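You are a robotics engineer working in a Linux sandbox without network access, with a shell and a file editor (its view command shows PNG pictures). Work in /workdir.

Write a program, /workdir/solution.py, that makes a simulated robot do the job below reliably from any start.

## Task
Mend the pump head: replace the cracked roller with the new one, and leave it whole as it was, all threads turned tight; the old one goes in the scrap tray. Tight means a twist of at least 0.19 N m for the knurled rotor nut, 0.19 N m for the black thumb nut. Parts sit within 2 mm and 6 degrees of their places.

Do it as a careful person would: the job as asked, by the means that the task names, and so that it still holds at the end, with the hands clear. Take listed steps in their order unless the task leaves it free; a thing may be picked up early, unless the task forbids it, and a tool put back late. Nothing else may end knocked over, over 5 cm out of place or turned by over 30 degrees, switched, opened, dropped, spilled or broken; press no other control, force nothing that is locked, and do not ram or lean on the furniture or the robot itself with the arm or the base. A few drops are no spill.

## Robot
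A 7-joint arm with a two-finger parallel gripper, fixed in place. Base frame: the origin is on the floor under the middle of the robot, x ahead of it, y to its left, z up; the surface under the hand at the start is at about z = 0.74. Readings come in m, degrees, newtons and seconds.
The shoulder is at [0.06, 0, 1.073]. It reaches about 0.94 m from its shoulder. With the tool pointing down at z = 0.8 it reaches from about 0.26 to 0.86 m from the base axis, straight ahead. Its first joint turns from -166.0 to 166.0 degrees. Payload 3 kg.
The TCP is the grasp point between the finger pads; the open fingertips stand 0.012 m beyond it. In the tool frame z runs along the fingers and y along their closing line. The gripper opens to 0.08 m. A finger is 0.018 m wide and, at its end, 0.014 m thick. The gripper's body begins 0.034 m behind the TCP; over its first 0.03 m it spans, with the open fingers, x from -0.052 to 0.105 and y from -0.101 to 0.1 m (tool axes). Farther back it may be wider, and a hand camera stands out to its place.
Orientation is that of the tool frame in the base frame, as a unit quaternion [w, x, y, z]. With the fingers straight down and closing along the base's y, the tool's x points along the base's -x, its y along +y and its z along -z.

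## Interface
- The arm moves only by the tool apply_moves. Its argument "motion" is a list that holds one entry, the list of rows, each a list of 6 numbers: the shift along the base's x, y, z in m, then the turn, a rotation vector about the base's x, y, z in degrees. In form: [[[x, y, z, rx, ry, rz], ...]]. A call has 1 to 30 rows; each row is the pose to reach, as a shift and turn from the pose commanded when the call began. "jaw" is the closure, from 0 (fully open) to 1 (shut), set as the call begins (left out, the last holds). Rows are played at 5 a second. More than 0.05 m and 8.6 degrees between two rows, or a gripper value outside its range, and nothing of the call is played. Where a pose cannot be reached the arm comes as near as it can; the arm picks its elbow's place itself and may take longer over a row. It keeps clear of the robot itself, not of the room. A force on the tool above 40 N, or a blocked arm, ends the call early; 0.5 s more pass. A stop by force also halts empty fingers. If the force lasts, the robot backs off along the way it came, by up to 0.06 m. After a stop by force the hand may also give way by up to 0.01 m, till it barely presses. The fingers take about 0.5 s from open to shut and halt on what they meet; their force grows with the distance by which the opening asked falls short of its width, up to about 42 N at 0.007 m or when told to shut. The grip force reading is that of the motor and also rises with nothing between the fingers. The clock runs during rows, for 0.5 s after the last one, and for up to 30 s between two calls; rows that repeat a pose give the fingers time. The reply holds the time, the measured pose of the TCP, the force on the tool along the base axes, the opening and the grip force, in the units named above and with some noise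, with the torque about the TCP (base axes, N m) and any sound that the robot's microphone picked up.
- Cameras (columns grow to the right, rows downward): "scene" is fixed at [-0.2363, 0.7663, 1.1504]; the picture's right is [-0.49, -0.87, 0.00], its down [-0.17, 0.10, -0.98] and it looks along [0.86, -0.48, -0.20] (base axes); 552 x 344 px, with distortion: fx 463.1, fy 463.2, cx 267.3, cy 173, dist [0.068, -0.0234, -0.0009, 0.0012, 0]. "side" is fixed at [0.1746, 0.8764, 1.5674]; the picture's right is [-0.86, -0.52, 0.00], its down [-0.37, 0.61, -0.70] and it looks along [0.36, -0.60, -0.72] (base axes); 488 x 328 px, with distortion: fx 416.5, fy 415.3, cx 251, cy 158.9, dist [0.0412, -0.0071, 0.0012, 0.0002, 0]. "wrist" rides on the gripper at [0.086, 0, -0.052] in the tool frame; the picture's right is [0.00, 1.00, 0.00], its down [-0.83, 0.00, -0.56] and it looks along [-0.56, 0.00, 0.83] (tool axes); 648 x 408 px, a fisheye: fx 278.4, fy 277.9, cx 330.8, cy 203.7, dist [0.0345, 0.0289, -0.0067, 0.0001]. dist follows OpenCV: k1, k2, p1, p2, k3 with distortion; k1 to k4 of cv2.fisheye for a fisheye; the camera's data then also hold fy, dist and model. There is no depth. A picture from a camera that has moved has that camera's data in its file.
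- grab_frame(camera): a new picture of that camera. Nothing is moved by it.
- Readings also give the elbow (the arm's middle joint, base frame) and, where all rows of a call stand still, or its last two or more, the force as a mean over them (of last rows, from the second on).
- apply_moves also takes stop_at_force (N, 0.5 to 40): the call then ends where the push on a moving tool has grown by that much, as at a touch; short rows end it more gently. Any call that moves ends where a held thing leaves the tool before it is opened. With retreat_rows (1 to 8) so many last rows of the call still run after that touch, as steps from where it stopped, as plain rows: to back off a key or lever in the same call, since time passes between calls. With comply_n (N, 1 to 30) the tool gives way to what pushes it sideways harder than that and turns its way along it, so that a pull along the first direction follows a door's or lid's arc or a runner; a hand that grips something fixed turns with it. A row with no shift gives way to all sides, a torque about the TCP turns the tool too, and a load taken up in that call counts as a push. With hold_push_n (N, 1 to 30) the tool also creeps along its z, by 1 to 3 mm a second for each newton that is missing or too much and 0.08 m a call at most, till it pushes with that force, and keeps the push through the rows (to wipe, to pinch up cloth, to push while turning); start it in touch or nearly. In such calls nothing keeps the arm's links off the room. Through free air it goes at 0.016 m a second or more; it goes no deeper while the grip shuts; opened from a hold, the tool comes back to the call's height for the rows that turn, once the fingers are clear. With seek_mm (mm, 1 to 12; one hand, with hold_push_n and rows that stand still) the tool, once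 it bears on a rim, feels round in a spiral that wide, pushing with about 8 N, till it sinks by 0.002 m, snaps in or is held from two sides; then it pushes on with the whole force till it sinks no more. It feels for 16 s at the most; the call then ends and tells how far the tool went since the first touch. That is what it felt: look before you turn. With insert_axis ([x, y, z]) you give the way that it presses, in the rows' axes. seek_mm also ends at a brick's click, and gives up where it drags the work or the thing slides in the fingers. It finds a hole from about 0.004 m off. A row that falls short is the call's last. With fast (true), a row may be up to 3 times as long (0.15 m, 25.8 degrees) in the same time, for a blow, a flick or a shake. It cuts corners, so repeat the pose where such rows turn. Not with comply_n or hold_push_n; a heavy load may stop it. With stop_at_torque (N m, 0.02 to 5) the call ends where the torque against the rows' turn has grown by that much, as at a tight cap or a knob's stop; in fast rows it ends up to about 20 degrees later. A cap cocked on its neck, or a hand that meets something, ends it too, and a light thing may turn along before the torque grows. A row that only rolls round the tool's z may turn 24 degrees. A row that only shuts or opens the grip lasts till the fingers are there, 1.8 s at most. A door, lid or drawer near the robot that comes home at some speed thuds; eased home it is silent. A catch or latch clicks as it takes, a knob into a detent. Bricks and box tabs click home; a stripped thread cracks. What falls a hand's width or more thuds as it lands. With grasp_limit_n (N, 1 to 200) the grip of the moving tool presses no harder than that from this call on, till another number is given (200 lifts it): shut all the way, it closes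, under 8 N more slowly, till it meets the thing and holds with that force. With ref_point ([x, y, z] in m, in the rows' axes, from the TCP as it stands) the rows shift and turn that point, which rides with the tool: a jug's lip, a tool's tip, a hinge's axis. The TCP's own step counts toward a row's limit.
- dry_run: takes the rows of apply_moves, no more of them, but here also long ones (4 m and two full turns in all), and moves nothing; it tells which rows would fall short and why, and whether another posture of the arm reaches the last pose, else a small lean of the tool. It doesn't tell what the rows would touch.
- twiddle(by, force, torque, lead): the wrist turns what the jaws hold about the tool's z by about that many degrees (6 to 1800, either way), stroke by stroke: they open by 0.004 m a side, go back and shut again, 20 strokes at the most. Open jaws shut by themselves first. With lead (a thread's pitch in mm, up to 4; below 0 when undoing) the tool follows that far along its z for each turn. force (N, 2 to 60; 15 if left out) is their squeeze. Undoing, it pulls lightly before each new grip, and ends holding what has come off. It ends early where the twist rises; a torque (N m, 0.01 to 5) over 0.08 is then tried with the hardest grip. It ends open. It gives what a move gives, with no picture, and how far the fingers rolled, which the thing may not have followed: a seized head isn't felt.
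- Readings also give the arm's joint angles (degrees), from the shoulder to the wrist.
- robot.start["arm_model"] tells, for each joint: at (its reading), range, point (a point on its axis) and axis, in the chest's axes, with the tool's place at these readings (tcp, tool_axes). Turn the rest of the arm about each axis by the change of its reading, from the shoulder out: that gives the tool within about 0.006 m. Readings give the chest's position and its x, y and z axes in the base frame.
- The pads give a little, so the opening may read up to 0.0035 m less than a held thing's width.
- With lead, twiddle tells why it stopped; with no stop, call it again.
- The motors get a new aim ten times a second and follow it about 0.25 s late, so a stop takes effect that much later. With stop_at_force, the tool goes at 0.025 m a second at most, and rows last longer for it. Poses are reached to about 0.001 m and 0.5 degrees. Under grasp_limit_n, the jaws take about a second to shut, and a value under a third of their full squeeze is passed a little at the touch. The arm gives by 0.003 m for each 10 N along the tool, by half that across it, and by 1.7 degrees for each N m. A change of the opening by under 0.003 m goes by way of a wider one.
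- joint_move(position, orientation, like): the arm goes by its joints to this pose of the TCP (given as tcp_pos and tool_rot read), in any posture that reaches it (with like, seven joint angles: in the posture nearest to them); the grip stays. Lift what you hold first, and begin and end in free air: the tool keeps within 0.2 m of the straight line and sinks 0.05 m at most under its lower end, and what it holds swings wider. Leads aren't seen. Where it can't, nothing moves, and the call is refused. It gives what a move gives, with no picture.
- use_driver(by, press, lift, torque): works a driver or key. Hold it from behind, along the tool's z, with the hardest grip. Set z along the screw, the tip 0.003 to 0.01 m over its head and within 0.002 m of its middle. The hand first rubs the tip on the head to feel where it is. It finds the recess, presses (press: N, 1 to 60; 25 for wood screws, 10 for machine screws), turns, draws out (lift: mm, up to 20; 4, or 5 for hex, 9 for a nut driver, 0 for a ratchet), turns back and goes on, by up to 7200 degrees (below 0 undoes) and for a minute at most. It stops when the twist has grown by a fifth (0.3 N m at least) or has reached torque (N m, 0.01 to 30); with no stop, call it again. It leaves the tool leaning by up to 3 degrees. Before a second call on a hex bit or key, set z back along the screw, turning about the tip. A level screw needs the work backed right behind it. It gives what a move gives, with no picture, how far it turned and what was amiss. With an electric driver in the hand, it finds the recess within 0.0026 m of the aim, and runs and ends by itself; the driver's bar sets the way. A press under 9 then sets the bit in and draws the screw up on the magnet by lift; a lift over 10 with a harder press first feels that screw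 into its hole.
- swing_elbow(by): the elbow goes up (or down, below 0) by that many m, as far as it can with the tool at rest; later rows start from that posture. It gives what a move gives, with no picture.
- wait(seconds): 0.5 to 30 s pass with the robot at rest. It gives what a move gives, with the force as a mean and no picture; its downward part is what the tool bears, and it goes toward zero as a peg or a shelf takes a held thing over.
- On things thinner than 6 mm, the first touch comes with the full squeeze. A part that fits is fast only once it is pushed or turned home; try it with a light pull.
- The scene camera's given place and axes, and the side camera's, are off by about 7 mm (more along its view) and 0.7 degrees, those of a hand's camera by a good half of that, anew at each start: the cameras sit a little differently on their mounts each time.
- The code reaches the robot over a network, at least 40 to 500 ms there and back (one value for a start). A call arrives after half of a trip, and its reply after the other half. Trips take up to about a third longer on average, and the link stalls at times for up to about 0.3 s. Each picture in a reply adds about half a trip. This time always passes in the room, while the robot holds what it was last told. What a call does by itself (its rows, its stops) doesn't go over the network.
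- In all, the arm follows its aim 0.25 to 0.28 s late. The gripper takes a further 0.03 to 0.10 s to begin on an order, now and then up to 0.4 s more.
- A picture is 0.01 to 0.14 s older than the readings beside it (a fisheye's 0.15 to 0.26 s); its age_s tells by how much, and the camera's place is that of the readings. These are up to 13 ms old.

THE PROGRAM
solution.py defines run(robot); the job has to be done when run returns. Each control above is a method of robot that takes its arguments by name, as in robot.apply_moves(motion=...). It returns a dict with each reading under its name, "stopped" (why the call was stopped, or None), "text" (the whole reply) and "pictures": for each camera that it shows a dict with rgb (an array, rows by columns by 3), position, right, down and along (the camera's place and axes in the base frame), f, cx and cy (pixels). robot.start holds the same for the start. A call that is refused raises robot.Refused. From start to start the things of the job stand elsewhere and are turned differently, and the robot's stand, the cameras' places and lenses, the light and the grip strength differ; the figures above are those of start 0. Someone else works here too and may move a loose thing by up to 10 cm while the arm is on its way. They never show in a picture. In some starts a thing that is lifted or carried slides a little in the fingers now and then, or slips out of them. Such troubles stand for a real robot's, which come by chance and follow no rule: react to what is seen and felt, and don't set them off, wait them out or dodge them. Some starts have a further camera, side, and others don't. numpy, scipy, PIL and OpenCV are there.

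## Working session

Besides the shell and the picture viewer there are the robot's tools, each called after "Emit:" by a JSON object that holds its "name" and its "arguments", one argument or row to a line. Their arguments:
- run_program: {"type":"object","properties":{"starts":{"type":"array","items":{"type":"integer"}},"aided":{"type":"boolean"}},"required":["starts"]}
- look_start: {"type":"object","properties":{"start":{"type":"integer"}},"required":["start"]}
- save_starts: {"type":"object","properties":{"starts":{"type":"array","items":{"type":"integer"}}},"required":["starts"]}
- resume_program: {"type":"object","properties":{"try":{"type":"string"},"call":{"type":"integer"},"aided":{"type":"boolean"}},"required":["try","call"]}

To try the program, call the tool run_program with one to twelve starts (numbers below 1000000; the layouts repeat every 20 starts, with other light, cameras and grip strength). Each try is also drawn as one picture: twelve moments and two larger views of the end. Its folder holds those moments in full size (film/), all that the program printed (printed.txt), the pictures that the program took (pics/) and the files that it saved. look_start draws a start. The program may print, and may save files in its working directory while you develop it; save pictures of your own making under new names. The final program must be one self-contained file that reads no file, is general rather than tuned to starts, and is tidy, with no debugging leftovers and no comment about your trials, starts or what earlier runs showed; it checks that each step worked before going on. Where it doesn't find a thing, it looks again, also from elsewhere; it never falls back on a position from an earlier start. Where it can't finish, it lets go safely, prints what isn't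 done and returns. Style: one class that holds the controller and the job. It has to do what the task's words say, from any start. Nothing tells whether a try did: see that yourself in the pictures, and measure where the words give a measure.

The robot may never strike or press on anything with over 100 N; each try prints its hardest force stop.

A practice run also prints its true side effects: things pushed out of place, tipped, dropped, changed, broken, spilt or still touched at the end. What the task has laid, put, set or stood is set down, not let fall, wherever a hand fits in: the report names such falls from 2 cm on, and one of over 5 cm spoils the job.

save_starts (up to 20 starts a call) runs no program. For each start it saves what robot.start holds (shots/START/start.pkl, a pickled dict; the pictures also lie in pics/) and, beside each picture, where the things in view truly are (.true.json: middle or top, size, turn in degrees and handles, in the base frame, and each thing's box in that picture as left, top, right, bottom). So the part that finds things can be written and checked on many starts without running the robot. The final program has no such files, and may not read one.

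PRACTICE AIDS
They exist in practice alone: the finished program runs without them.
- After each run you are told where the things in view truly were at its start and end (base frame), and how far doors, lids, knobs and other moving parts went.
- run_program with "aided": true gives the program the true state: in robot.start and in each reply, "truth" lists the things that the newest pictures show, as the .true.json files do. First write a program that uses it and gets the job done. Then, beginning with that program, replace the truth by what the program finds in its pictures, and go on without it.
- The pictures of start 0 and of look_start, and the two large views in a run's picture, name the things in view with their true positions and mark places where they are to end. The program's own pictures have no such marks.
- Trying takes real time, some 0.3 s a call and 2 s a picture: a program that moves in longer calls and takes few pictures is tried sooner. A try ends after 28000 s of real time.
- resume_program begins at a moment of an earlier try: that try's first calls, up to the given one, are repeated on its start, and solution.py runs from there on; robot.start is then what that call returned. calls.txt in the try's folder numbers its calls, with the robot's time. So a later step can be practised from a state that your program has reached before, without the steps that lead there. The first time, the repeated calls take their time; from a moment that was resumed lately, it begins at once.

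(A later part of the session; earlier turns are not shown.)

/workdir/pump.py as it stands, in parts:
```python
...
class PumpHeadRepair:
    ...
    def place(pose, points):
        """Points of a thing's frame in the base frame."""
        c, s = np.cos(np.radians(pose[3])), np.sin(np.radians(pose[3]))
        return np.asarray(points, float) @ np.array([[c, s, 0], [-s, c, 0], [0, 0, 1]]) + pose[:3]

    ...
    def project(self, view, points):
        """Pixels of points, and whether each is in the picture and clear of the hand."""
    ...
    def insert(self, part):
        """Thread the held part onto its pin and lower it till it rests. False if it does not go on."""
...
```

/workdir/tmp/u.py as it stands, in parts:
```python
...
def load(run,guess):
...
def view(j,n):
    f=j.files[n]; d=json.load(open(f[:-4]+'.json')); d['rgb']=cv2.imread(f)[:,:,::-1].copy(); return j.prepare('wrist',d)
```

```bash
cd /workdir; sed -n 860,1311p pump.py
```

```text
    def tool_for(self, part, pose, yaw):
        """The TCP and attitude that put the held part's foot at pose."""
        rot = self.attitude(yaw, part.lean)
        return pose[:3] - rot.apply(part.offset), rot

    def release(self, part):
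        self.held = None
        self.set_jaws(part.width + 10)

    def seat_yaw(self, part):
        """The tool's yaw for working at the part's seat; down between the posts the hand needs room."""
        if part.yaw is None:
            point = self.on_pump(part.seat)[:3] + part.grip * self.UP
            yaws = (-90,) if part.seat[2] + part.grip + 36 > self.STUD_TOP else self.YAWS
            part.yaw = self.stance(part, point, self.pump[3] + np.array(yaws))[0] - self.pump[3]
        return self.pump[3] + part.yaw

    def askew(self, part, twist):
        """By how much a grip, turned by twist against the part, differs from one that suits the part's seat."""
        return self.nearest(twist - self.seat_yaw(part) + self.on_pump(part.seat)[3], 0, part.period or 1)

    def feel(self, part):
        """Press lightly on the part at its seat: how far its top stands too high, or None if it is missing."""
        self.track_pump()
        pose = self.on_pump(part.seat)
        touch = pose[2] + part.top + self.FINGERTIP
        self.travel(pose, self.attitude(self.seat_yaw(part)), opening=12 if part is self.plate else 10)
        clear = self.pump[2] + part.entry + part.top + self.FINGERTIP + 5
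        self.go(np.r_[pose[:2], clear], step=10)
        self.align(pose)
        felt = self.lower(touch + 3, step=3, force=5) or self.lower(touch - 4, step=1.2, force=4)
        excess = self.tcp[2] - touch
        self.rise()
        return excess if felt else None

    def take_off(self, part, raised=0):
        """Grip the part at its seat, or so much above, undo it if it is a nut, and lift it off its pin."""
        self.track_pump()
        pose = self.on_pump(part.seat) + [0, 0, raised, 0]
        point = np.r_[pose[:2], max(pose[2] + part.grip, self.pump[2] + part.wrist_floor)]
        rot = self.attitude(self.seat_yaw(part))
        self.travel(point, rot, opening=part.width + 10)
        if not self.grasp(part, point, rot):
            return False
        foot = self.unscrew(part, raised) if part.thread else pose[2]
        if foot is None:
            self.release(part)
            return False
        pose[2] = foot
        self.hold(part, pose)
        free = self.tcp[2] + self.pump[2] + part.entry - pose[2] + 5
        for force in (10, 15, 20):
            if not self.lower(free, step=3, force=force):
                return True
            self.align(self.tool_for(part, pose, self.split(self.rot)[0])[0])
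        self.release(part)
        return False

    def regrip(self, part, turns_out, roll):
        """Open, roll the wrist back and follow a nut that stands so many turns above its seat.

        The hand returns to where the nut had drawn it, since a nut gripped off its middle drags the pump along.
        """
        height = max(part.seat[2] + np.clip(turns_out, 0, self.THREAD) + part.grip - 1, part.wrist_floor)
        point = np.r_[self.tcp[:2], self.pump[2] + height]
        self.held = None
        self.set_jaws(part.width + 12)
        self.go(point)
        if self.tcp[2] < point[2] - 1:   # a push leaves the arm's aim deeper than the tool
            self.go(point)
        self.turn_wrist(roll)
        self.align(point)

    def unscrew(self, part, turns):
        """Turn the gripped nut off stroke by stroke. Gives the height of its foot once it is free, else None."""
        for _ in range(14):
            turns += self.turn_wrist(self.ROLL_RANGE[0], opening=0)
            if not self.grips(part):
                return None
            if turns > self.THREAD - 0.7:
                start = self.tcp[2]
                self.lower(start + 6, step=2, force=7)
                if self.tcp[2] > start + 2 and self.grips(part):
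                    return self.on_pump(part.seat)[2] + min(turns, self.THREAD) + self.tcp[2] - start
            self.regrip(part, turns, self.ROLL_RANGE[1])
        return None

    def screw_on(self, part):
        """Run the gripped nut down its thread and tighten it. False if it never gets tight."""
        turns = 0
        for stroke in range(14):
            push = dict(hold_push_n=4) if stroke < 2 or (stroke % 3 == 2 and turns > self.THREAD) else {}
            turns += self.turn_wrist(self.ROLL_RANGE[1], 23.5 if turns < self.THREAD - 1.6 else 12, opening=0,
                                     stop_at_torque=0.15, **push)
            if not self.grips(part):
                return False
            if self.reply["stopped"] and self.tighten():
                return True
            self.regrip(part, self.THREAD - turns, self.ROLL_RANGE[0])
        return False

    def tighten(self):
        """Turn on in small steps till the two highest torques read reach the aim. False if they never do."""
        torques = [0, 0]
        while np.mean(sorted(torques)[-2:]) < self.TIGHT:
            if self.roll > self.ROLL_RANGE[1] or len(torques) > 24:
                return False
            self.play([[0, 0, 0, 0, 0, -4]])
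            torques.append(self.reply["moment"][2])
        return True

    def pinned(self):
        """Whether something keeps the held part from moving sideways, either way, once the push is eased."""
        self.go(self.aim + 2 * self.UP)
        here = self.aim
        stops = [self.go(here + self.rot.apply([0, 3 * side, 0]), step=1, stop_at_force=3) for side in (1, -1)]
        self.go(here)
        return all(stops)

    def bring_over_seat(self, part):
        """Carry the held part over its seat. Gives the TCP and attitude at which it will sit there."""
        pose, yaw = self.on_pump(part.seat), self.seat_yaw(part)
        if part.thread:
            yaw = self.homeward(pose) + 175
        elif part.period:
            yaw = self.nearest(pose[3] + part.twist, yaw, part.period)
        point, rot = self.tool_for(part, pose, yaw)
        self.carry(point, rot)
        return point, rot

    def insert(self, part):
        """Thread the held part onto its pin and lower it till it rests. False if it does not go on."""
        point, rot = self.bring_over_seat(part)
        if not self.pump_unmoved():
            self.track_pump()
            point, rot = self.bring_over_seat(part)
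        entry = point[2] + part.entry - part.seat[2]
        rest = point[2] + (self.THREAD + 2 if part.thread else 3)
        # The cover would tilt and jam if it felt for its two studs, so it is aimed anew instead.
        for shift in (0, 0.5, -0.5, 0) if part is self.cover else (0,):
            aim = point + rot.apply([shift, 0, 0])
            if not self.go(np.r_[aim[:2], entry + 3], step=3, stop_at_force=4):
                self.align(aim, 0.5, 7 if part is self.cover else 2)
                self.lower(point[2] - 4, step=1.5, force=4)
            if self.tcp[2] < entry - 4:
                break
        for attempt in range(4):
            on_pin = self.tcp[2] < entry - 5
            if self.tcp[2] < rest or not on_pin and part is self.cover:
                break
            if on_pin and (attempt % 2 == 0 or part is self.cover):
                rocking = np.array([0, 1, 2, 3, 1, -1, -3, -2, -1, 0]) * (part is self.plate and attempt > 0)
                self.play([[0, 0, 0, 0, 0, turn] for turn in rocking], hold_push_n=6)
            else:
                self.play([[0] * 6] * 5, hold_push_n=8, seek_mm=3)
                if part.thread and self.tcp[2] > rest and self.pinned():
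                    return True
        return self.tcp[2] < max(rest, entry - 5)

    def put_down(self, point):
        """Lower the held part till it touches, and let go unless the TCP is then well above point."""
        touched = (self.go(point + 9 * self.UP, step=4, stop_at_force=4)
                   or self.lower(self.pump[2] + 7, step=1.5, force=3))
        landed = touched and self.tcp[2] < point[2] + 10
        if landed:
            self.release(self.held)
        return landed

    def park(self, yaw=None):
        """Set the held part down on the bare table."""
        part = self.held
        if part.home is None:
            part.home = self.free_spot(part)
        if yaw is None:
            yaw = self.pump[3] - 90 + self.askew(part, part.twist)
        for _ in range(4):
            pose = np.r_[part.home[:3], yaw - part.twist]
            point, rot = self.tool_for(part, pose, yaw)
            self.carry(point, rot)
            if self.put_down(point):
                part.pose = pose
                return
            part.spot = (part.spot[0] - np.copysign(70, part.spot[0]), part.spot[1])
            part.home = self.free_spot(part)
        raise RuntimeError(f"the {part.name} could not be set down")

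    def discard(self):
        """Stand the held part in the scrap tray."""
        part, shunned = self.held, []
        for _ in range(5):
            pose = self.tray + [0, 0, 4, 0]
            yaw, part.lean = self.stance(part, pose[:3] + part.grip * self.UP, self.pump[3] + self.YAWS,
                                         (0, -8, -15, 10), shunned)
            point, rot = self.tool_for(part, pose, yaw)
            self.carry(point, rot)
            if self.labels(self.look(), self.tray, 12):
                if self.put_down(point):
                    part.pose = pose
                    return
                shunned.append((yaw, part.lean))
            self.find_tray()
        raise RuntimeError(f"the {part.name} could not be put in the scrap tray")

    def lift_out(self, part):
        """Raise what the fingers grip, stepping aside where it catches under something. False if it stays fast."""
        things, height = np.vstack(self.obstacles(part)), self.tcp[2] + 80
        for _ in range(4):
            if not self.lower(height, step=4, force=7):
                return True
            away = min(self.tcp - things, key=np.linalg.norm) * [1, 1, 0]
            self.go(self.aim - 3 * self.UP + 4 * away / np.linalg.norm(away), step=2, stop_at_force=4)
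        return False

    def handle(self, part, middle, shunned):
        """Where and at which yaws to grip a fallen part: round its middle, but the plate by its freest arm."""
        if part is not self.plate:
            return middle, self.pump[3] + self.YAWS
        u, v, _ = self.local(self.pump, middle)
        hub = self.peaks(*self.match(self.view_from(u, v + 50), part.marks, part.channel, part.floor, middle, 12, 1.5,
                                     range(0, 120, 5)), 0, most=1)[0]
        tips = {yaw: self.place([*hub[:3], yaw], [28, 0, 0]) for yaw in hub[3] + np.arange(0, 360, 120)}
        _, yaw = min((self.awkwardness(part, tip + 10 * self.UP, self.ARM_GAP, shunned)(yaw + turn, 0), yaw)
                     for yaw, tip in tips.items() for turn in (0, 180))
        return tips[yaw], (yaw, yaw + 180)

    def fetch(self, part, middle, yaws, shunned):
        """Grip a fallen part at middle, however it lies, and set it down on the open table, if that works."""
        point = middle + 5 * self.UP
        opening = self.ARM_GAP if part is self.plate else np.hypot(part.width, part.top) + 6
        yaw, lean = self.stance(part, point, yaws, (0, -15, 15, -30, 30, 45), shunned, opening)
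        part.spot = self.OPEN_TABLE
        part.home = self.free_spot(part)
        _, axis = self.leaning_yaw(part, part.home[:3], self.pump[3] + self.YAWS, shunned)
        shunned.append((yaw, lean))
        self.travel(point, self.attitude(yaw, lean), opening=opening)
        if self.lower(point[2], step=3, force=3):
            self.go(self.aim + self.UP)
        if self.tcp[2] > middle[2] + self.FINGERTIP + min(part.top / 2, 8) + 1:
            return False
        self.set_jaws(0)
        if self.gap < 5 or not self.lift_out(part):
            self.lower(point[2], step=3, force=3)
            self.set_jaws(opening)
            return False
        shunned.clear()
        self.hold(part, np.r_[self.tcp - (part.radius + 16) * self.UP, 0], lean)
        # A lying part, gripped by its sides or by its ends, comes to lie along the way that the hand will lean.
        yaws = axis + np.array((0, 180) if self.grips(part) else (90, 270))
        self.park(self.stance(part, part.home[:3] + 16.5 * self.UP, yaws, (lean,))[0])
        return True

    def stand_up(self, part, posture, shunned):
        """Turn a fallen part by quarter turns: gripped leaning one way, it is set down leaning the other way."""
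        foot, elsewhere = part.pose[:3], self.place(self.pump, [*self.OPEN_TABLE, 0])
        cost, yaw = self.leaning_yaw(part, foot, part.pose[3] + np.arange(0, 360, posture.period or 15), shunned)
        if cost > self.leaning_yaw(part, elsewhere, self.pump[3] + self.YAWS, shunned)[0] + 80:
            self.fetch(part, foot + 9 * self.UP, part.pose[3] + np.arange(0, 360, 90 if posture.lying else 15), shunned)
            return
        gripping = self.attitude(yaw, self.LEANS[0])
        self.travel(foot, gripping, opening=part.width + 10)
        for middle in posture.middles:
            if not self.grasp(part, self.place([*foot, yaw], [-min(middle, 8), 0, 16.5]), gripping):
                shunned.append((yaw, self.LEANS[0]))
                return
            pose = np.r_[foot + middle * self.UP, 0]
            self.hold(part, pose, self.LEANS[1])
            point, rot = self.tool_for(part, pose, yaw)
            self.go(self.aim + 14 * self.UP, step=7)
            self.go(np.r_[point[:2], self.aim[2]], rot)
            self.lower(foot[2] + 12, step=1.5, force=3)
            self.release(part)
            part.pose = np.r_[foot, yaw]

    def turn_over(self, part, posture, shunned):
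        """Turn the plate back by an arm: it is set down on the other two, leaning so far that it tips upright."""
        tips = {yaw: self.place([*part.pose[:3], yaw], [32, 0, posture.grip])
                for yaw in part.pose[3] + np.arange(0, 360, 120)}
        _, yaw, lean = min((self.awkwardness(part, tip, posture.width + 10, shunned)(yaw, lean) + 90 * (lean == 0),
                            yaw, lean) for yaw, tip in tips.items() for lean in (self.LEANS[1], 0))
        part.spot = self.OPEN_TABLE
        part.home = self.free_spot(part)
        self.travel(tips[yaw], self.attitude(yaw, lean), opening=posture.width + 10)
        if not self.grasp(posture, tips[yaw], self.attitude(yaw, lean)):
            shunned.append((yaw, lean))
            return
        self.hold(part, part.pose, lean)
        yaw = self.homeward(part.home) - 90 * np.sign(self.local(self.pump, part.home[:3])[0])
        if lean:
            part.lean, part.offset = 80, self.attitude(0, 80).inv().apply(-49 * self.UP)
            self.travel(part.home, self.attitude(yaw, part.lean), self.CARRY + 40)
        self.park(yaw)

    def approach(self, part, postures, shunned):
        """Find the part on the table and hover close over it. Gives its posture, the tool's yaw and lean, or None."""
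        for rough, far in self.sightings(part, postures):
            def detour(yaw):
                return abs(self.askew(part, yaw - rough[3])) > 7

            if np.hypot(*(rough - part.pose)[:2]) > 10:
                shunned.clear()
            yaws = self.pump[3] + self.YAWS
            if part.period:
                rough[3] = self.nearest(rough[3], part.pose[3], part.period)
                yaws -= self.askew(part, yaws[0] - rough[3])
            yaw, lean = self.stance(part, rough[:3] + part.grip * self.UP, yaws, (0, -8, -15, -30, 10, 20, 30),
                                    shunned, detour=detour)
            if lean or detour(yaw) or part.home is None:
                part.home = self.free_spot(part)
            self.travel(rough, self.attitude(yaw, lean), opening=part.width + 10)
            self.go(rough[:3] + (part.grip + 55) * self.UP, step=4.5, stop_at_force=4)
            near = self.look()
            found = self.recognise([far, near], postures, rough)
            if not found or not -3 < found[1][2] - self.pump[2] < 8:
                found = self.recognise([near], postures, rough)
            elif found[1][2] < self.pump[2] + 2.5:
                # Unless the part is clearly raised, the table's height is better known than two pictures tell it.
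                found = self.recognise([near], found[:1], rough) or found
            if found:
                posture, part.pose = found
                return posture, yaw + (part.pose[3] - rough[3] if part.period else 0), lean
        return None

    def pick_up(self, part, postures):
        """Take the part from the table, upright in the hand. False if it is not found in one of these postures."""
        shunned = []
        for _ in range(12):
            found = self.approach(part, postures, shunned)
            if not found:
                return False
            posture, yaw, lean = found
            if posture is not part and part is self.plate:
                self.turn_over(part, posture, shunned)
            elif posture is not part:
                self.stand_up(part, posture, shunned)
            elif self.grasp(part, part.pose[:3] + (part.grip + abs(lean) / 10) * self.UP, self.attitude(yaw, lean)):
                self.hold(part, part.pose, lean)
                if not lean and abs(self.askew(part, part.twist)) < 7:
                    return True
                self.park()
            else:
                shunned.append((yaw, lean))
        raise RuntimeError(f"the {part.name} could not be picked up")

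    def retrieve(self, part):
        """Pick up a part that has fallen, on the pump or on the table."""
        if part.pose is None:
            part.pose = self.on_pump(part.seat)
        for find in (self.find_on_pump, self.find_by_pump):
            shunned = []
            for _ in range(5):
                middle = None if part is self.cover else find(part)
                if middle is None or self.fetch(part, *self.handle(part, middle, shunned), shunned):
                    break
            if self.pick_up(part, part.postures):
                return
        raise RuntimeError(f"the {part.name} is lost or lies where the fingers cannot get at it")

    # ---------------------------------------------------------------- the job

    def remove(self, part):
        """Take a part off the pump. The cracked roller goes in the scrap tray, the others on the table."""
        if part is not self.old_roller:
            part.home = self.free_spot(part)
        self.before, raised = self.photograph(), 0
        for _ in range(8):
            try:
                if raised is None:
                    self.retrieve(part)
                if self.held or self.take_off(part, raised):
                    return self.discard() if part is self.old_roller else self.park()
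            except InterruptedError as slip:
                print(slip)
            raised = self.feel(part)
        raise RuntimeError(f"the {part.name} could not be taken off")

    def scrap(self, part):
        """Put a part in the scrap tray. If it is lost on the way, but clear of the pump, the repair goes on."""
        try:
            self.remove(part)
        except RuntimeError as trouble:
            if self.held or self.feel(part) is not None or self.find_on_pump(part) is not None:
                raise
            print(f"Not done: put the {part.name} in the scrap tray ({trouble}).")

    def install(self, part):
        """Put a part from the table on its seat, tight if it is a nut, and check its height there."""
        self.before, raised, missing = self.photograph(), None, False
        for _ in range(8):
            try:
                if raised is not None and self.take_off(part, raised):
                    self.park()
                if missing or not self.pick_up(part, [part]):
                    self.retrieve(part)
                if not self.insert(part):
                    self.park()
                    raised, missing = None, False
                    continue
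                fast = not part.thread or self.screw_on(part)
                self.release(part)
            except InterruptedError as slip:
                print(slip)
                fast = not part.thread
            raised = self.feel(part)
            missing = raised is None
            if fast and not missing and -1.5 < raised < 1.9:
                part.pose = None
                return
        raise RuntimeError(f"the {part.name} could not be put in its place")

    def survey(self):
        """Find the pump and what stands round it."""
        self.find_pump()
        self.find_leaflet()
        self.first_views = list(self.wide_views())
        self.find_tray()
        self.new_roller.pose, _ = next(self.sightings(self.new_roller, [self.new_roller]), (None, None))
        if self.new_roller.pose is None:
            raise RuntimeError("the new roller was not found")

    def withdraw(self):
        """Set down whatever is still in the hand and lift the hand clear."""
        try:
            if self.held:
                self.park()
            self.rise()
            self.go(np.r_[self.aim[:2], max(self.aim[2], self.TABLE + self.HIGH)])
        except (RuntimeError, InterruptedError, self.robot.Refused) as trouble:
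            print("While withdrawing:", trouble)

    def run(self):
        outer = [*self.thumb_nuts, *self.spacers, self.cover, self.rotor_nut]
        steps = [("find the pump, the scrap tray and the new roller", self.survey)]
        steps += [(f"take off the {part.name}", self.remove, part) for part in outer]
        steps += [("find the rotor's angle", self.find_rotor_angle),
                  ("take off the rotor plate", self.remove, self.plate),
                  ("find the cracked roller", self.find_cracked_roller),
                  ("put the cracked roller in the scrap tray", self.scrap, self.old_roller)]
        steps += [(f"fit the {part.name}", self.install, part) for part in (self.new_roller, self.plate, *outer[::-1])]
        try:
            while steps:
                _, action, *arguments = steps[0]
                action(*arguments)
                del steps[0]
            print("The pump head is mended.")
        except (RuntimeError, InterruptedError, self.robot.Refused) as trouble:
            print(f"Stopped: {trouble}. Not done: " + "; ".join(step[0] for step in steps) + ".")
        self.withdraw()


def run(robot):
    PumpHeadRepair(robot).run()
```

```bash
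cd /workdir; cat runs/040_start212/printed.txt; sed -n 488,560p runs/040_start212/calls.txt | cut -c1-260; cat tmp/u.py
```

```text
the thumb nut slipped out of the fingers
the new roller slipped out of the fingers
Stopped: the new roller is lost or lies where the fingers cannot get at it. Not done: fit the new roller; fit the rotor plate; fit the rotor nut; fit the cover; fit the spacer; fit the spacer; fit the thumb nut; fit the thumb nut.
488 915.9 s apply_moves
489 922.6 s apply_moves
490 923.8 s apply_moves
491 925.1 s wait
492 925.3 s grab_frame
493 928.7 s apply_moves
494 930.6 s apply_moves
495 932.0 s apply_moves
496 933.9 s apply_moves
497 937.2 s apply_moves
498 938.1 s apply_moves
499 939.5 s apply_moves
500 942.8 s apply_moves
501 944.1 s wait
502 944.4 s grab_frame
503 947.9 s apply_moves
504 950.2 s apply_moves
505 953.6 s apply_moves
506 955.7 s apply_moves
507 957.7 s apply_moves
508 961.0 s apply_moves
509 962.4 s wait
510 962.6 s grab_frame
511 964.3 s apply_moves
512 965.6 s wait
513 965.9 s grab_frame
514 968.1 s apply_moves
515 969.5 s wait
516 969.7 s grab_frame
517 974.0 s apply_moves
518 975.3 s wait
519 975.5 s grab_frame
520 978.1 s apply_moves
521 984.8 s apply_moves
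522 988.1 s apply_moves
523 989.2 s apply_moves
524 991.2 s apply_moves
525 992.5 s apply_moves
526 993.9 s wait
527 994.1 s grab_frame
528 995.8 s apply_moves
529 997.1 s wait
530 997.4 s grab_frame
531 999.6 s apply_moves
532 1001.0 s wait
533 1001.4 s grab_frame
534 1005.6 s apply_moves
535 1006.9 s wait
536 1007.1 s grab_frame
537 1009.7 s apply_moves
538 1016.4 s apply_moves
539 1019.3 s apply_moves
540 1020.5 s apply_moves
541 1021.8 s apply_moves
542 1026.9 s apply_moves
543 1028.3 s apply_moves
544 1032.8 s apply_moves
545 1035.8 s apply_moves
546 1039.6 s apply_moves
547 1040.9 s apply_moves
548 1043.5 s apply_moves
549 1048.0 s apply_moves
550 1049.3 s wait
551 1049.5 s grab_frame
552 1050.8 s apply_moves
553 1052.2 s wait
554 1052.4 s grab_frame
555 1055.7 s apply_moves
556 1057.0 s wait
557 1057.3 s grab_frame
558 1060.4 s apply_moves
559 1061.7 s wait
560 1061.9 s grab_frame
"""A job with the calibration of an unaided run, rebuilt from its pictures."""
import sys; sys.path.insert(0,'/workdir')
import glob,json,pickle,cv2,numpy as np,pump
np.set_printoptions(precision=1,suppress=True,linewidth=200)
def load(run,guess):
    st=pickle.load(open('/workdir/shots/%d/start.pkl'%(int(run.split('start')[1])%20),'rb'))
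    class R: start=st; Refused=Exception
    j=pump.PumpHeadRepair(R); j.gap=36
    j.files=sorted(glob.glob(f'/workdir/runs/{run}/pics/*wrist.png'),key=lambda f:int(f.split('/')[-1].split('_')[0]))
    j.calls=[int(l.split()[0]) for l in open(f'/workdir/runs/{run}/calls.txt') if 'grab' in l]
    j.times=[float(l.split()[1]) for l in open(f'/workdir/runs/{run}/calls.txt') if 'grab' in l]
    vs=[view(j,n) for n in range(2,9)]
    pose,_=j.fit(vs[:1],j.heads_outline,np.array(guess,float),(0,1,3),(8,5,3))
    pose,_=j.fit(vs,j.heads_outline,pose,(0,1,3),(16,12,8,5),calibrate=True)
    j.pump,q=j.fit(vs,j.heads_outline+j.body_outline,pose,(0,1,2,3),(4,3,2,2),calibrate=True)
    return j
def view(j,n):
    f=j.files[n]; d=json.load(open(f[:-4]+'.json')); d['rgb']=cv2.imread(f)[:,:,::-1].copy(); return j.prepare('wrist',d)
```

```bash
cd /workdir; cat > tmp/m212.py <<'P'
import sys; sys.path.insert(0,'/workdir/tmp')
import u,cv2,numpy as np
j=u.load('040_start212',[580,339,740,315])
ims=[]
for n in (72,81,82,83,85,86,87,89,90):
    v=u.view(j,n); im=cv2.imread(j.files[n])
    p,_=j.project(v,j.place(j.pump,np.array([[10,-40,85.]])))
    x,y=p[0].astype(int); x=np.clip(x,110,648-110); y=np.clip(y,75,408-75)
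    c=cv2.resize(im[y-75:y+75,x-110:x+110],None,fx=2.2,fy=2.2,interpolation=cv2.INTER_CUBIC)
    cv2.putText(c,f'{n} call {j.calls[n]}',(5,20),0,0.6,(0,255,255),2); ims.append(c)
cv2.imwrite('tmp/m212.png',np.vstack([np.hstack(ims[i:i+3]) for i in (0,3,6)]))
P
python3 tmp/m212.py; cat mkt.sh; cat mkdev.sh; cat dev.py
```

```text
#!/bin/bash
# solution.py = the program + a test body from stdin (job j)
cd /workdir
python3 - "$1" "$2" "$(cat)" <<'PY'
import sys,textwrap
s=open('pump.py').read()
i=s.index('def run(robot):')
open('solution.py','w').write(s[:i]+'def run(robot):\n    import sys,traceback; sys.path.insert(0,"/workdir"); import dev\n    j=dev.resume(PumpHeadRepair,robot,"%s",%s)\n    try:\n%s\n    except Exception: traceback.print_exc()\n'%(sys.argv[1],sys.argv[2],textwrap.indent(sys.argv[3],' '*8)))
PY
#!/bin/bash
# solution.py = the program + the logging wrapper; $1: extra arguments of dev.run
cd /workdir
python3 - "$1" <<'PY'
import sys
s=open('pump.py').read()
i=s.index('def run(robot):')
open('solution.py','w').write(s[:i]+'def run(robot):\n    import sys; sys.path.insert(0,"/workdir"); import dev\n    dev.run(PumpHeadRepair,robot,%s)\n'%sys.argv[1])
PY
"""Development wrapper: logs what the program does to log.txt."""
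import numpy as np, time, traceback, functools, inspect
np.set_printoptions(precision=1,suppress=True,linewidth=200)
NAMES={'thumb nut':'black thumb nut','spacer':'nylon spacer','cover':'pump cover','rotor nut':'knurled rotor nut','rotor plate':'rotor plate','new roller':'roller','cracked roller':'cracked roller'}
def short(v):
    if isinstance(v,list) and v and hasattr(v[0],"lying"): return f"{len(v)} postures"
    if hasattr(v,'name') and hasattr(v,'seat'): return v.name
    if hasattr(v,'lying'): return 'lying' if v.lying else 'inverted'
    if isinstance(v,dict): return 'view'
    if isinstance(v,(tuple,list)): return '('+', '.join(short(x) for x in v[:4])+')'
    if isinstance(v,np.ndarray): return str(v) if v.size<8 else 'arr'
    if isinstance(v,(float,np.floating)): return f'{v:.2f}'
    if hasattr(v,'as_quat'): return 'rot'
    return str(v)[:80]
class Proxy:
    def __init__(s,rb): s.rb=rb; s.start=rb.start; s.Refused=rb.Refused; s.n=0; s.job=None; s.f=open('log.txt','w',buffering=1); s.t=0; s.depth=0; s.truth=rb.start.get('truth'); s.pic=0
    def log(s,*a): print(f'{s.n:4d} {s.t:6.1f}',' '*s.depth,*a,file=s.f)
    def __getattr__(s,name):
        def call(**kw):
            r=getattr(s.rb,name)(**kw); s.n+=1; s.t=r.get('time_s',s.t); j=s.job
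            if r.get('truth'): s.truth=r['truth']
            if name=='grab_frame':
                s.pic+=1; s.log('. picture',s.pic)
                if r.get('truth') and j.held:
                    p=j.held; c=[t for t in r['truth'] if t['name']==NAMES[p.name]]
                    if c:
                        t=min(c,key=lambda t:np.linalg.norm(1000*np.array(t['centre'])-j.tcp))
                        foot=np.r_[1000*np.array(t['centre'][:2]),1000*t['foot_top_z'][0]]
                        s.log('T inhand',p.name,'true',j.rot.inv().apply(foot-j.tcp),'believed',p.offset,'tilt',t['tilt'],'twist',f"{j.nearest(j.split(j.rot)[0]-t['yaw']-p.twist,0,p.period or 360):.1f}")
                return r
            p=1000*np.array(r['tcp_pos']); loc=j.local(j.pump,p) if j is not None and j.pump is not None else p
            st=(r['stopped'] or '').replace('stopped in row','r').replace('the force on the tool changed by as much as was asked','TOUCH').replace("; the commanded pose now lies on the row's line, as far along as the tool got",'')
            o={k:round(v,2) for k,v in kw.items() if k!='motion' and not isinstance(v,list)}
            snd=[l for l in r['text'].split('\n') if l.lower().startswith(('sound','heard'))]
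            s.log('.',name[:5],len(kw['motion'][0]) if 'motion' in kw else '',o or '',loc,f"j7={r['joint angles'][6]:.0f} F={np.array(r.get('mean force',r['ft_force']))} Mz={r['moment'][2]} w={r['grip_width']*1000:.1f}",st[:260],snd or '',np.round(r['joint angles']).astype(int) if name!='apply_moves' else '')
            return r
        return call
TRACE='lift_out handle untwist find_by_pump turn_over pump_unmoved fetch stand_up retrieve find_on_pump recognise survey find_pump calibrate track_pump find_leaflet labels find_tray find_rotor_angle find_cracked_roller free_spot stance fit candidates grasp feel take_off unscrew screw_on tighten twist pinned insert carry put_down park discard approach pick_up remove install withdraw'.split()
def wrap(cls,extra=()):
    class Dev(cls): pass
    for name in TRACE+list(extra):
        if not hasattr(cls,name): continue
        def make(name):
            def f(self,*a,**k):
                px=self.robot; quiet=name in('untwist','fit','stance','candidates','labels','recognise')
                if name=='fit': return cls.fit(self,*a,**k)
                if not quiet: px.log('>',name,*[short(x) for x in a])
                px.depth+=1; t=time.process_time()
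                try: r=getattr(cls,name)(self,*a,**k)
                except BaseException as e:
                    px.depth-=1; px.log('!',name,repr(e)); raise
                px.depth-=1
                if name!='untwist' or r: px.log('<',name,*[x.name for x in a if hasattr(x,'seat')],'=',short(r),f'cpu {time.process_time()-t:.1f}')
                if name in('calibrate','track_pump'): px.log('pump',self.pump,'mount',self.mount) if name=='calibrate' else px.log('pump',self.pump)
                if name=='find_leaflet': px.log('leaflet',self.leaflet,None if self.leaflet is None else self.local(self.pump,self.leaflet[:3]))
                if name=='find_tray': px.log('tray',self.tray,self.local(self.pump,self.tray[:3]))
                if name=='find_rotor_angle': px.log('rotor',self.plate.seat)
                if name=='find_cracked_roller': px.log('cracked',self.old_roller.seat)
                if name in('approach','find_on_pump','find_by_pump') and px.truth and r is not None:
                    c=[t for t in px.truth if t['name']==NAMES[a[0].name]]; at=a[0].pose if name=='approach' else r
                    if c:
                        t=min(c,key=lambda t:np.linalg.norm(1000*np.array(t['centre'])-at[:3]))
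                        px.log('T',name,a[0].name,short(r[0]) if name=='approach' else '',self.local(self.pump,at[:3]),'err',at[:3]-np.r_[1000*np.array(t['centre'][:2]),1000*(t['foot_top_z'][0] if name=='approach' else t['centre'][2])],'tilt',t['tilt'])
                return r
            return f
        setattr(Dev,name,make(name))
    return Dev
def start(cls,robot,extra=()):
    px=Proxy(robot); job=wrap(cls,extra)(px); px.job=job; return job
def faulty(cls,rng,chance):
    """Lets parts fall on purpose, at a random place of a carry."""
    class Faulty(cls):
        armed=None; done=()
        def carry(self,point,rot):
            key=(id(self.held),self.held.home is not None and np.linalg.norm(self.local(self.pump,point)[:2])<100)
            if key not in self.done and not self.held.lean:
                self.done+=(key,)
                if rng.random()<chance.get(self.held.name,0): self.armed=rng.uniform(0.03,1.05)
            return cls.carry(self,point,rot)
        def go(self,path,rot=None,**k):
            if self.armed is None or np.ndim(path)<2: return cls.go(self,path,rot,**k)
            n=max(int(self.armed*len(path)),1); self.armed=None
            cls.go(self,path[:n],rot,**k)
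            part,self.held=self.held,None
            self.play([[0,0,0,*rng.normal(0,3,2).clip(-5,5),0]])
            self.robot.log('X DROP',part.name,self.local(self.pump,self.tcp))
            self.play([[0]*6]*6,part.width+14); self.held=part; self.set_jaws(0)
    return Faulty
def run(cls,robot,extra=(),chance=None,seed=0):
    if chance: cls=faulty(cls,np.random.default_rng([seed,int(np.asarray(robot.start['pictures']['wrist']['rgb']).astype(np.int64).sum())]),chance)
    job=start(cls,robot,extra)
    try: job.run()
    except Exception: traceback.print_exc(); job.robot.log(traceback.format_exc())
def resume(cls,robot,run,upto,extra=()):
    """A job with what the logged run knew at call upto."""
    import re,pickle
    num=lambda s:np.array([float(x) for x in re.findall(r'-?\d+\.?\d*',s)])
    st=pickle.load(open('/workdir/shots/%d/start.pkl'%(int(run.split('start')[1])%20),'rb'))
    for k in('arm_model','chest position'): robot.start.setdefault(k,st[k])
    j=start(cls,robot,extra); seen={}
    for l in open(f'/workdir/runs/{run}/log.txt'):
        if not l.split() or not l.split()[0].isdigit() or int(l.split()[0])>upto: continue
        if ' mount ' in l: v=num(l.split('pump')[1]); j.pump=v[:4]; j.mount=v[4:]
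        elif re.search(r' pump \[',l): j.pump=num(l.split('pump')[1])
        elif re.search(r' leaflet \[',l): j.leaflet=num(l.split('leaflet')[1])[:4]
        elif re.search(r' tray \[',l): j.tray=num(l.split('tray')[1])[:4]
        elif re.search(r' rotor \[',l): j.plate.seat=num(l.split('rotor')[1])
        elif re.search(r' cracked \[',l): j.old_roller.seat=num(l.split('cracked')[1]); j.new_roller.seat=j.old_roller.seat.copy()
        m=re.search(r'< free_spot (.*) = (\[.*\])',l)
        if m:
            p=next(p for p in j.parts if p.name==m[1] and id(p) not in seen) if any(p.name==m[1] and id(p) not in seen for p in j.parts) else None
            if p: seen[id(p)]=1; p.home=num(m[2]); p.pose=p.home.copy()
    return j
```

View /workdir/tmp/m212.png

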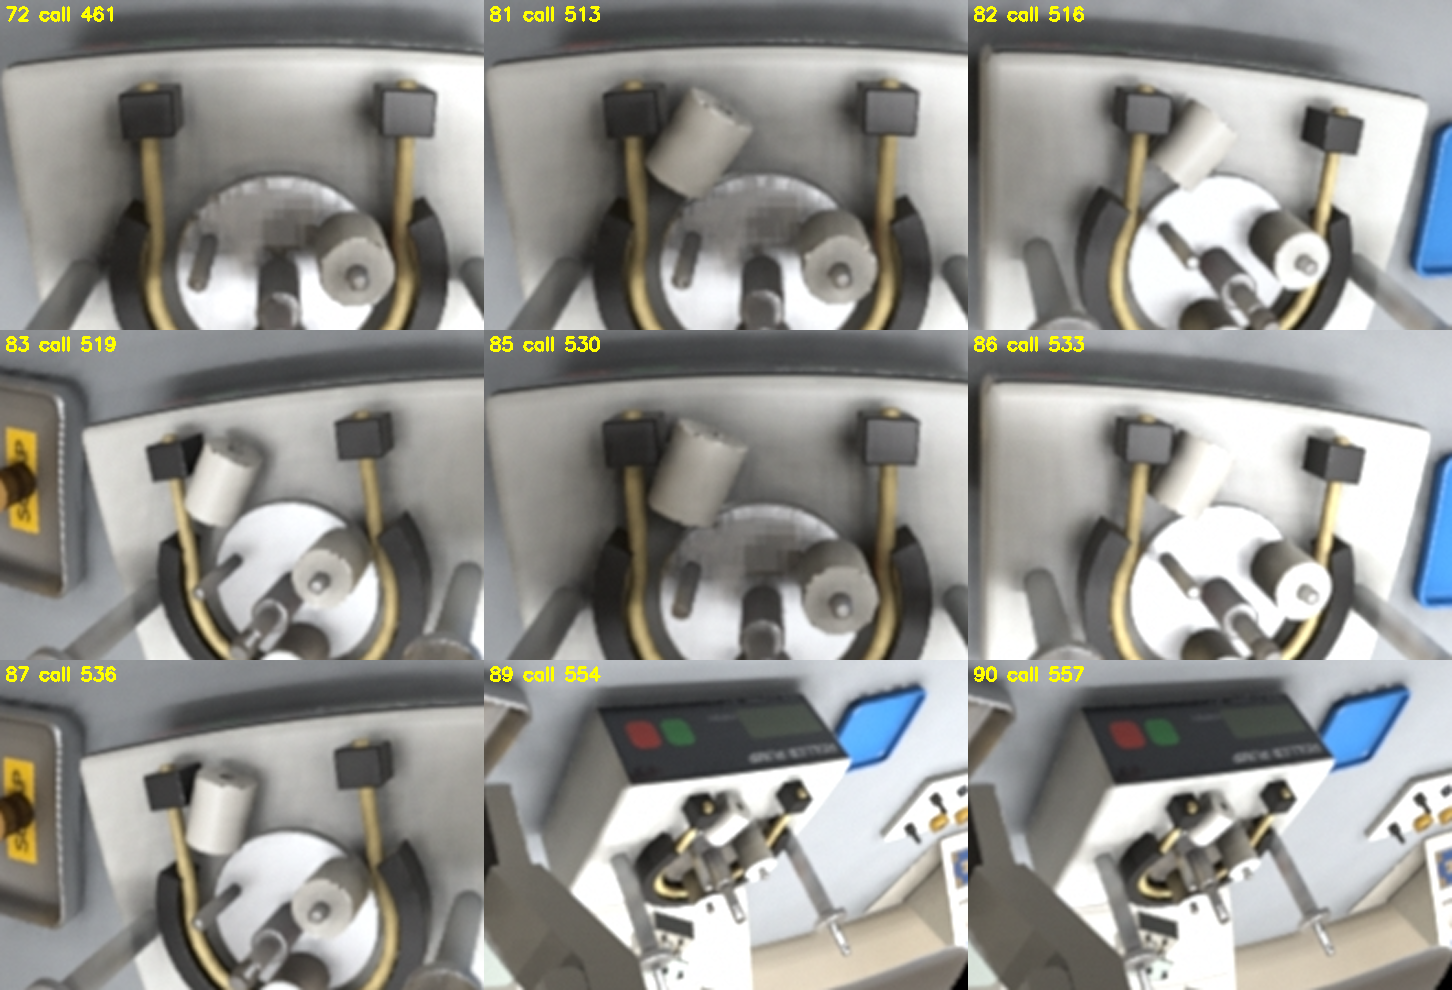

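```bash
cd /workdir; for d in runs/0[2-4]*; do n=$(grep -c slipped $d/printed.txt 2>/dev/null); s=${d##*start}; x=$(grep -c "X DROP" $d/log.txt 2>/dev/null); echo -n "${d#runs/}(m$((s%20))):$n/${x:--} "; done; echo; ./mkdev.sh ""; tail -3 solution.py
```

```text
020_start12(m12):0/0 020_start13(m13):0/0 020_start6(m6):0/0 021_start12(m12):0/0 022_start12(m12):0/0 022_start15(m15):0/0 022_start6(m6):0/0 023_start100(m0):0/0 023_start101(m1):0/0 023_start102(m2):5/0 023_start103(m3):0/0 023_start104(m4):0/0 023_start105(m5):1/0 023_start106(m6):0/0 023_start107(m7):0/0 023_start108(m8):1/0 023_start109(m9):0/0 023_start110(m10):0/0 023_start117(m17):3/0 024_start108(m8):0/0 025_start111(m11):6/6 025_start112(m12):3/3 025_start113(m13):1/1 025_start114(m14):3/3 025_start115(m15):5/5 025_start116(m16):1/1 025_start118(m18):3/3 025_start119(m19):4/4 025_start120(m0):5/5 025_start123(m3):5/5 025_start124(m4):1/1 025_start129(m9):10/7 026_start129(m9):0/0 027_start129(m9):0/0 028_start130(m10):0/0 028_start131(m11):4/0 028_start132(m12):0/0 028_start133(m13):0/0 028_start134(m14):1/0 028_start135(m15):2/0 028_start136(m16):0/0 028_start137(m17):3/0 028_start138(m18):2/0 028_start139(m19):0/0 028_start140(m0):0/0 028_start141(m1):1/0 029_start142(m2):5/4 029_start143(m3):1/1 029_start144(m4):6/4 029_start145(m5):2/1 029_start146(m6):5/5 029_start147(m7):1/1 029_start148(m8):9/3 029_start149(m9):3/1 029_start151(m11):4/4 029_start158(m18):2/2 029_start159(m19):4/2 029_start160(m0):3/2 030_start144(m4):5/5 030_start145(m5):5/3 030_start150(m10):3/3 030_start151(m11):5/5 030_start152(m12):3/3 030_start153(m13):2/2 030_start154(m14):2/2 030_start155(m15):3/3 030_start156(m16):1/1 030_start159(m19):3/2 031_start200(m0):1/- 031_start201(m1):0/- 031_start202(m2):0/- 031_start203(m3):1/-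 031_start204(m4):0/- 031_start205(m5):1/- 031_start206(m6):0/- 031_start207(m7):0/- 031_start208(m8):0/- 031_start209(m9):0/- 031_start210(m10):0/- 031_start211(m11):2/- 032_start145(m5):4/4 032_start150(m10):2/2 032_start151(m11):7/7 032_start155(m15):6/5 033_start150(m10):3/2 033_start155(m15):1/1 033_start161(m1):6/6 033_start162(m2):6/4 033_start163(m3):2/2 033_start164(m4):2/2 033_start165(m5):8/8 033_start166(m6):2/1 034_start163(m3):0/0 035_start163(m3):0/0 036_start167(m7):2/1 036_start168(m8):3/1 036_start169(m9):2/2 036_start170(m10):3/3 036_start171(m11):3/3 036_start172(m12):1/1 036_start173(m13):2/2 036_start174(m14):2/2 036_start175(m15):3/2 036_start176(m16):3/2 036_start177(m17):3/2 036_start178(m18):3/1 037_start170(m10):0/0 038_start170(m10):0/0 039_start167(m7):0/0 040_start212(m12):2/- 040_start213(m13):0/- 040_start214(m14):4/- 040_start215(m15):0/- 040_start216(m16):1/- 040_start217(m17):0/- 040_start218(m18):0/- 040_start219(m19):1/- 040_start220(m0):0/- 040_start221(m1):0/- 040_start222(m2):0/- 040_start231(m11):0/- 
def run(robot):
    import sys; sys.path.insert(0,"/workdir"); import dev
    dev.run(PumpHeadRepair,robot,)
```

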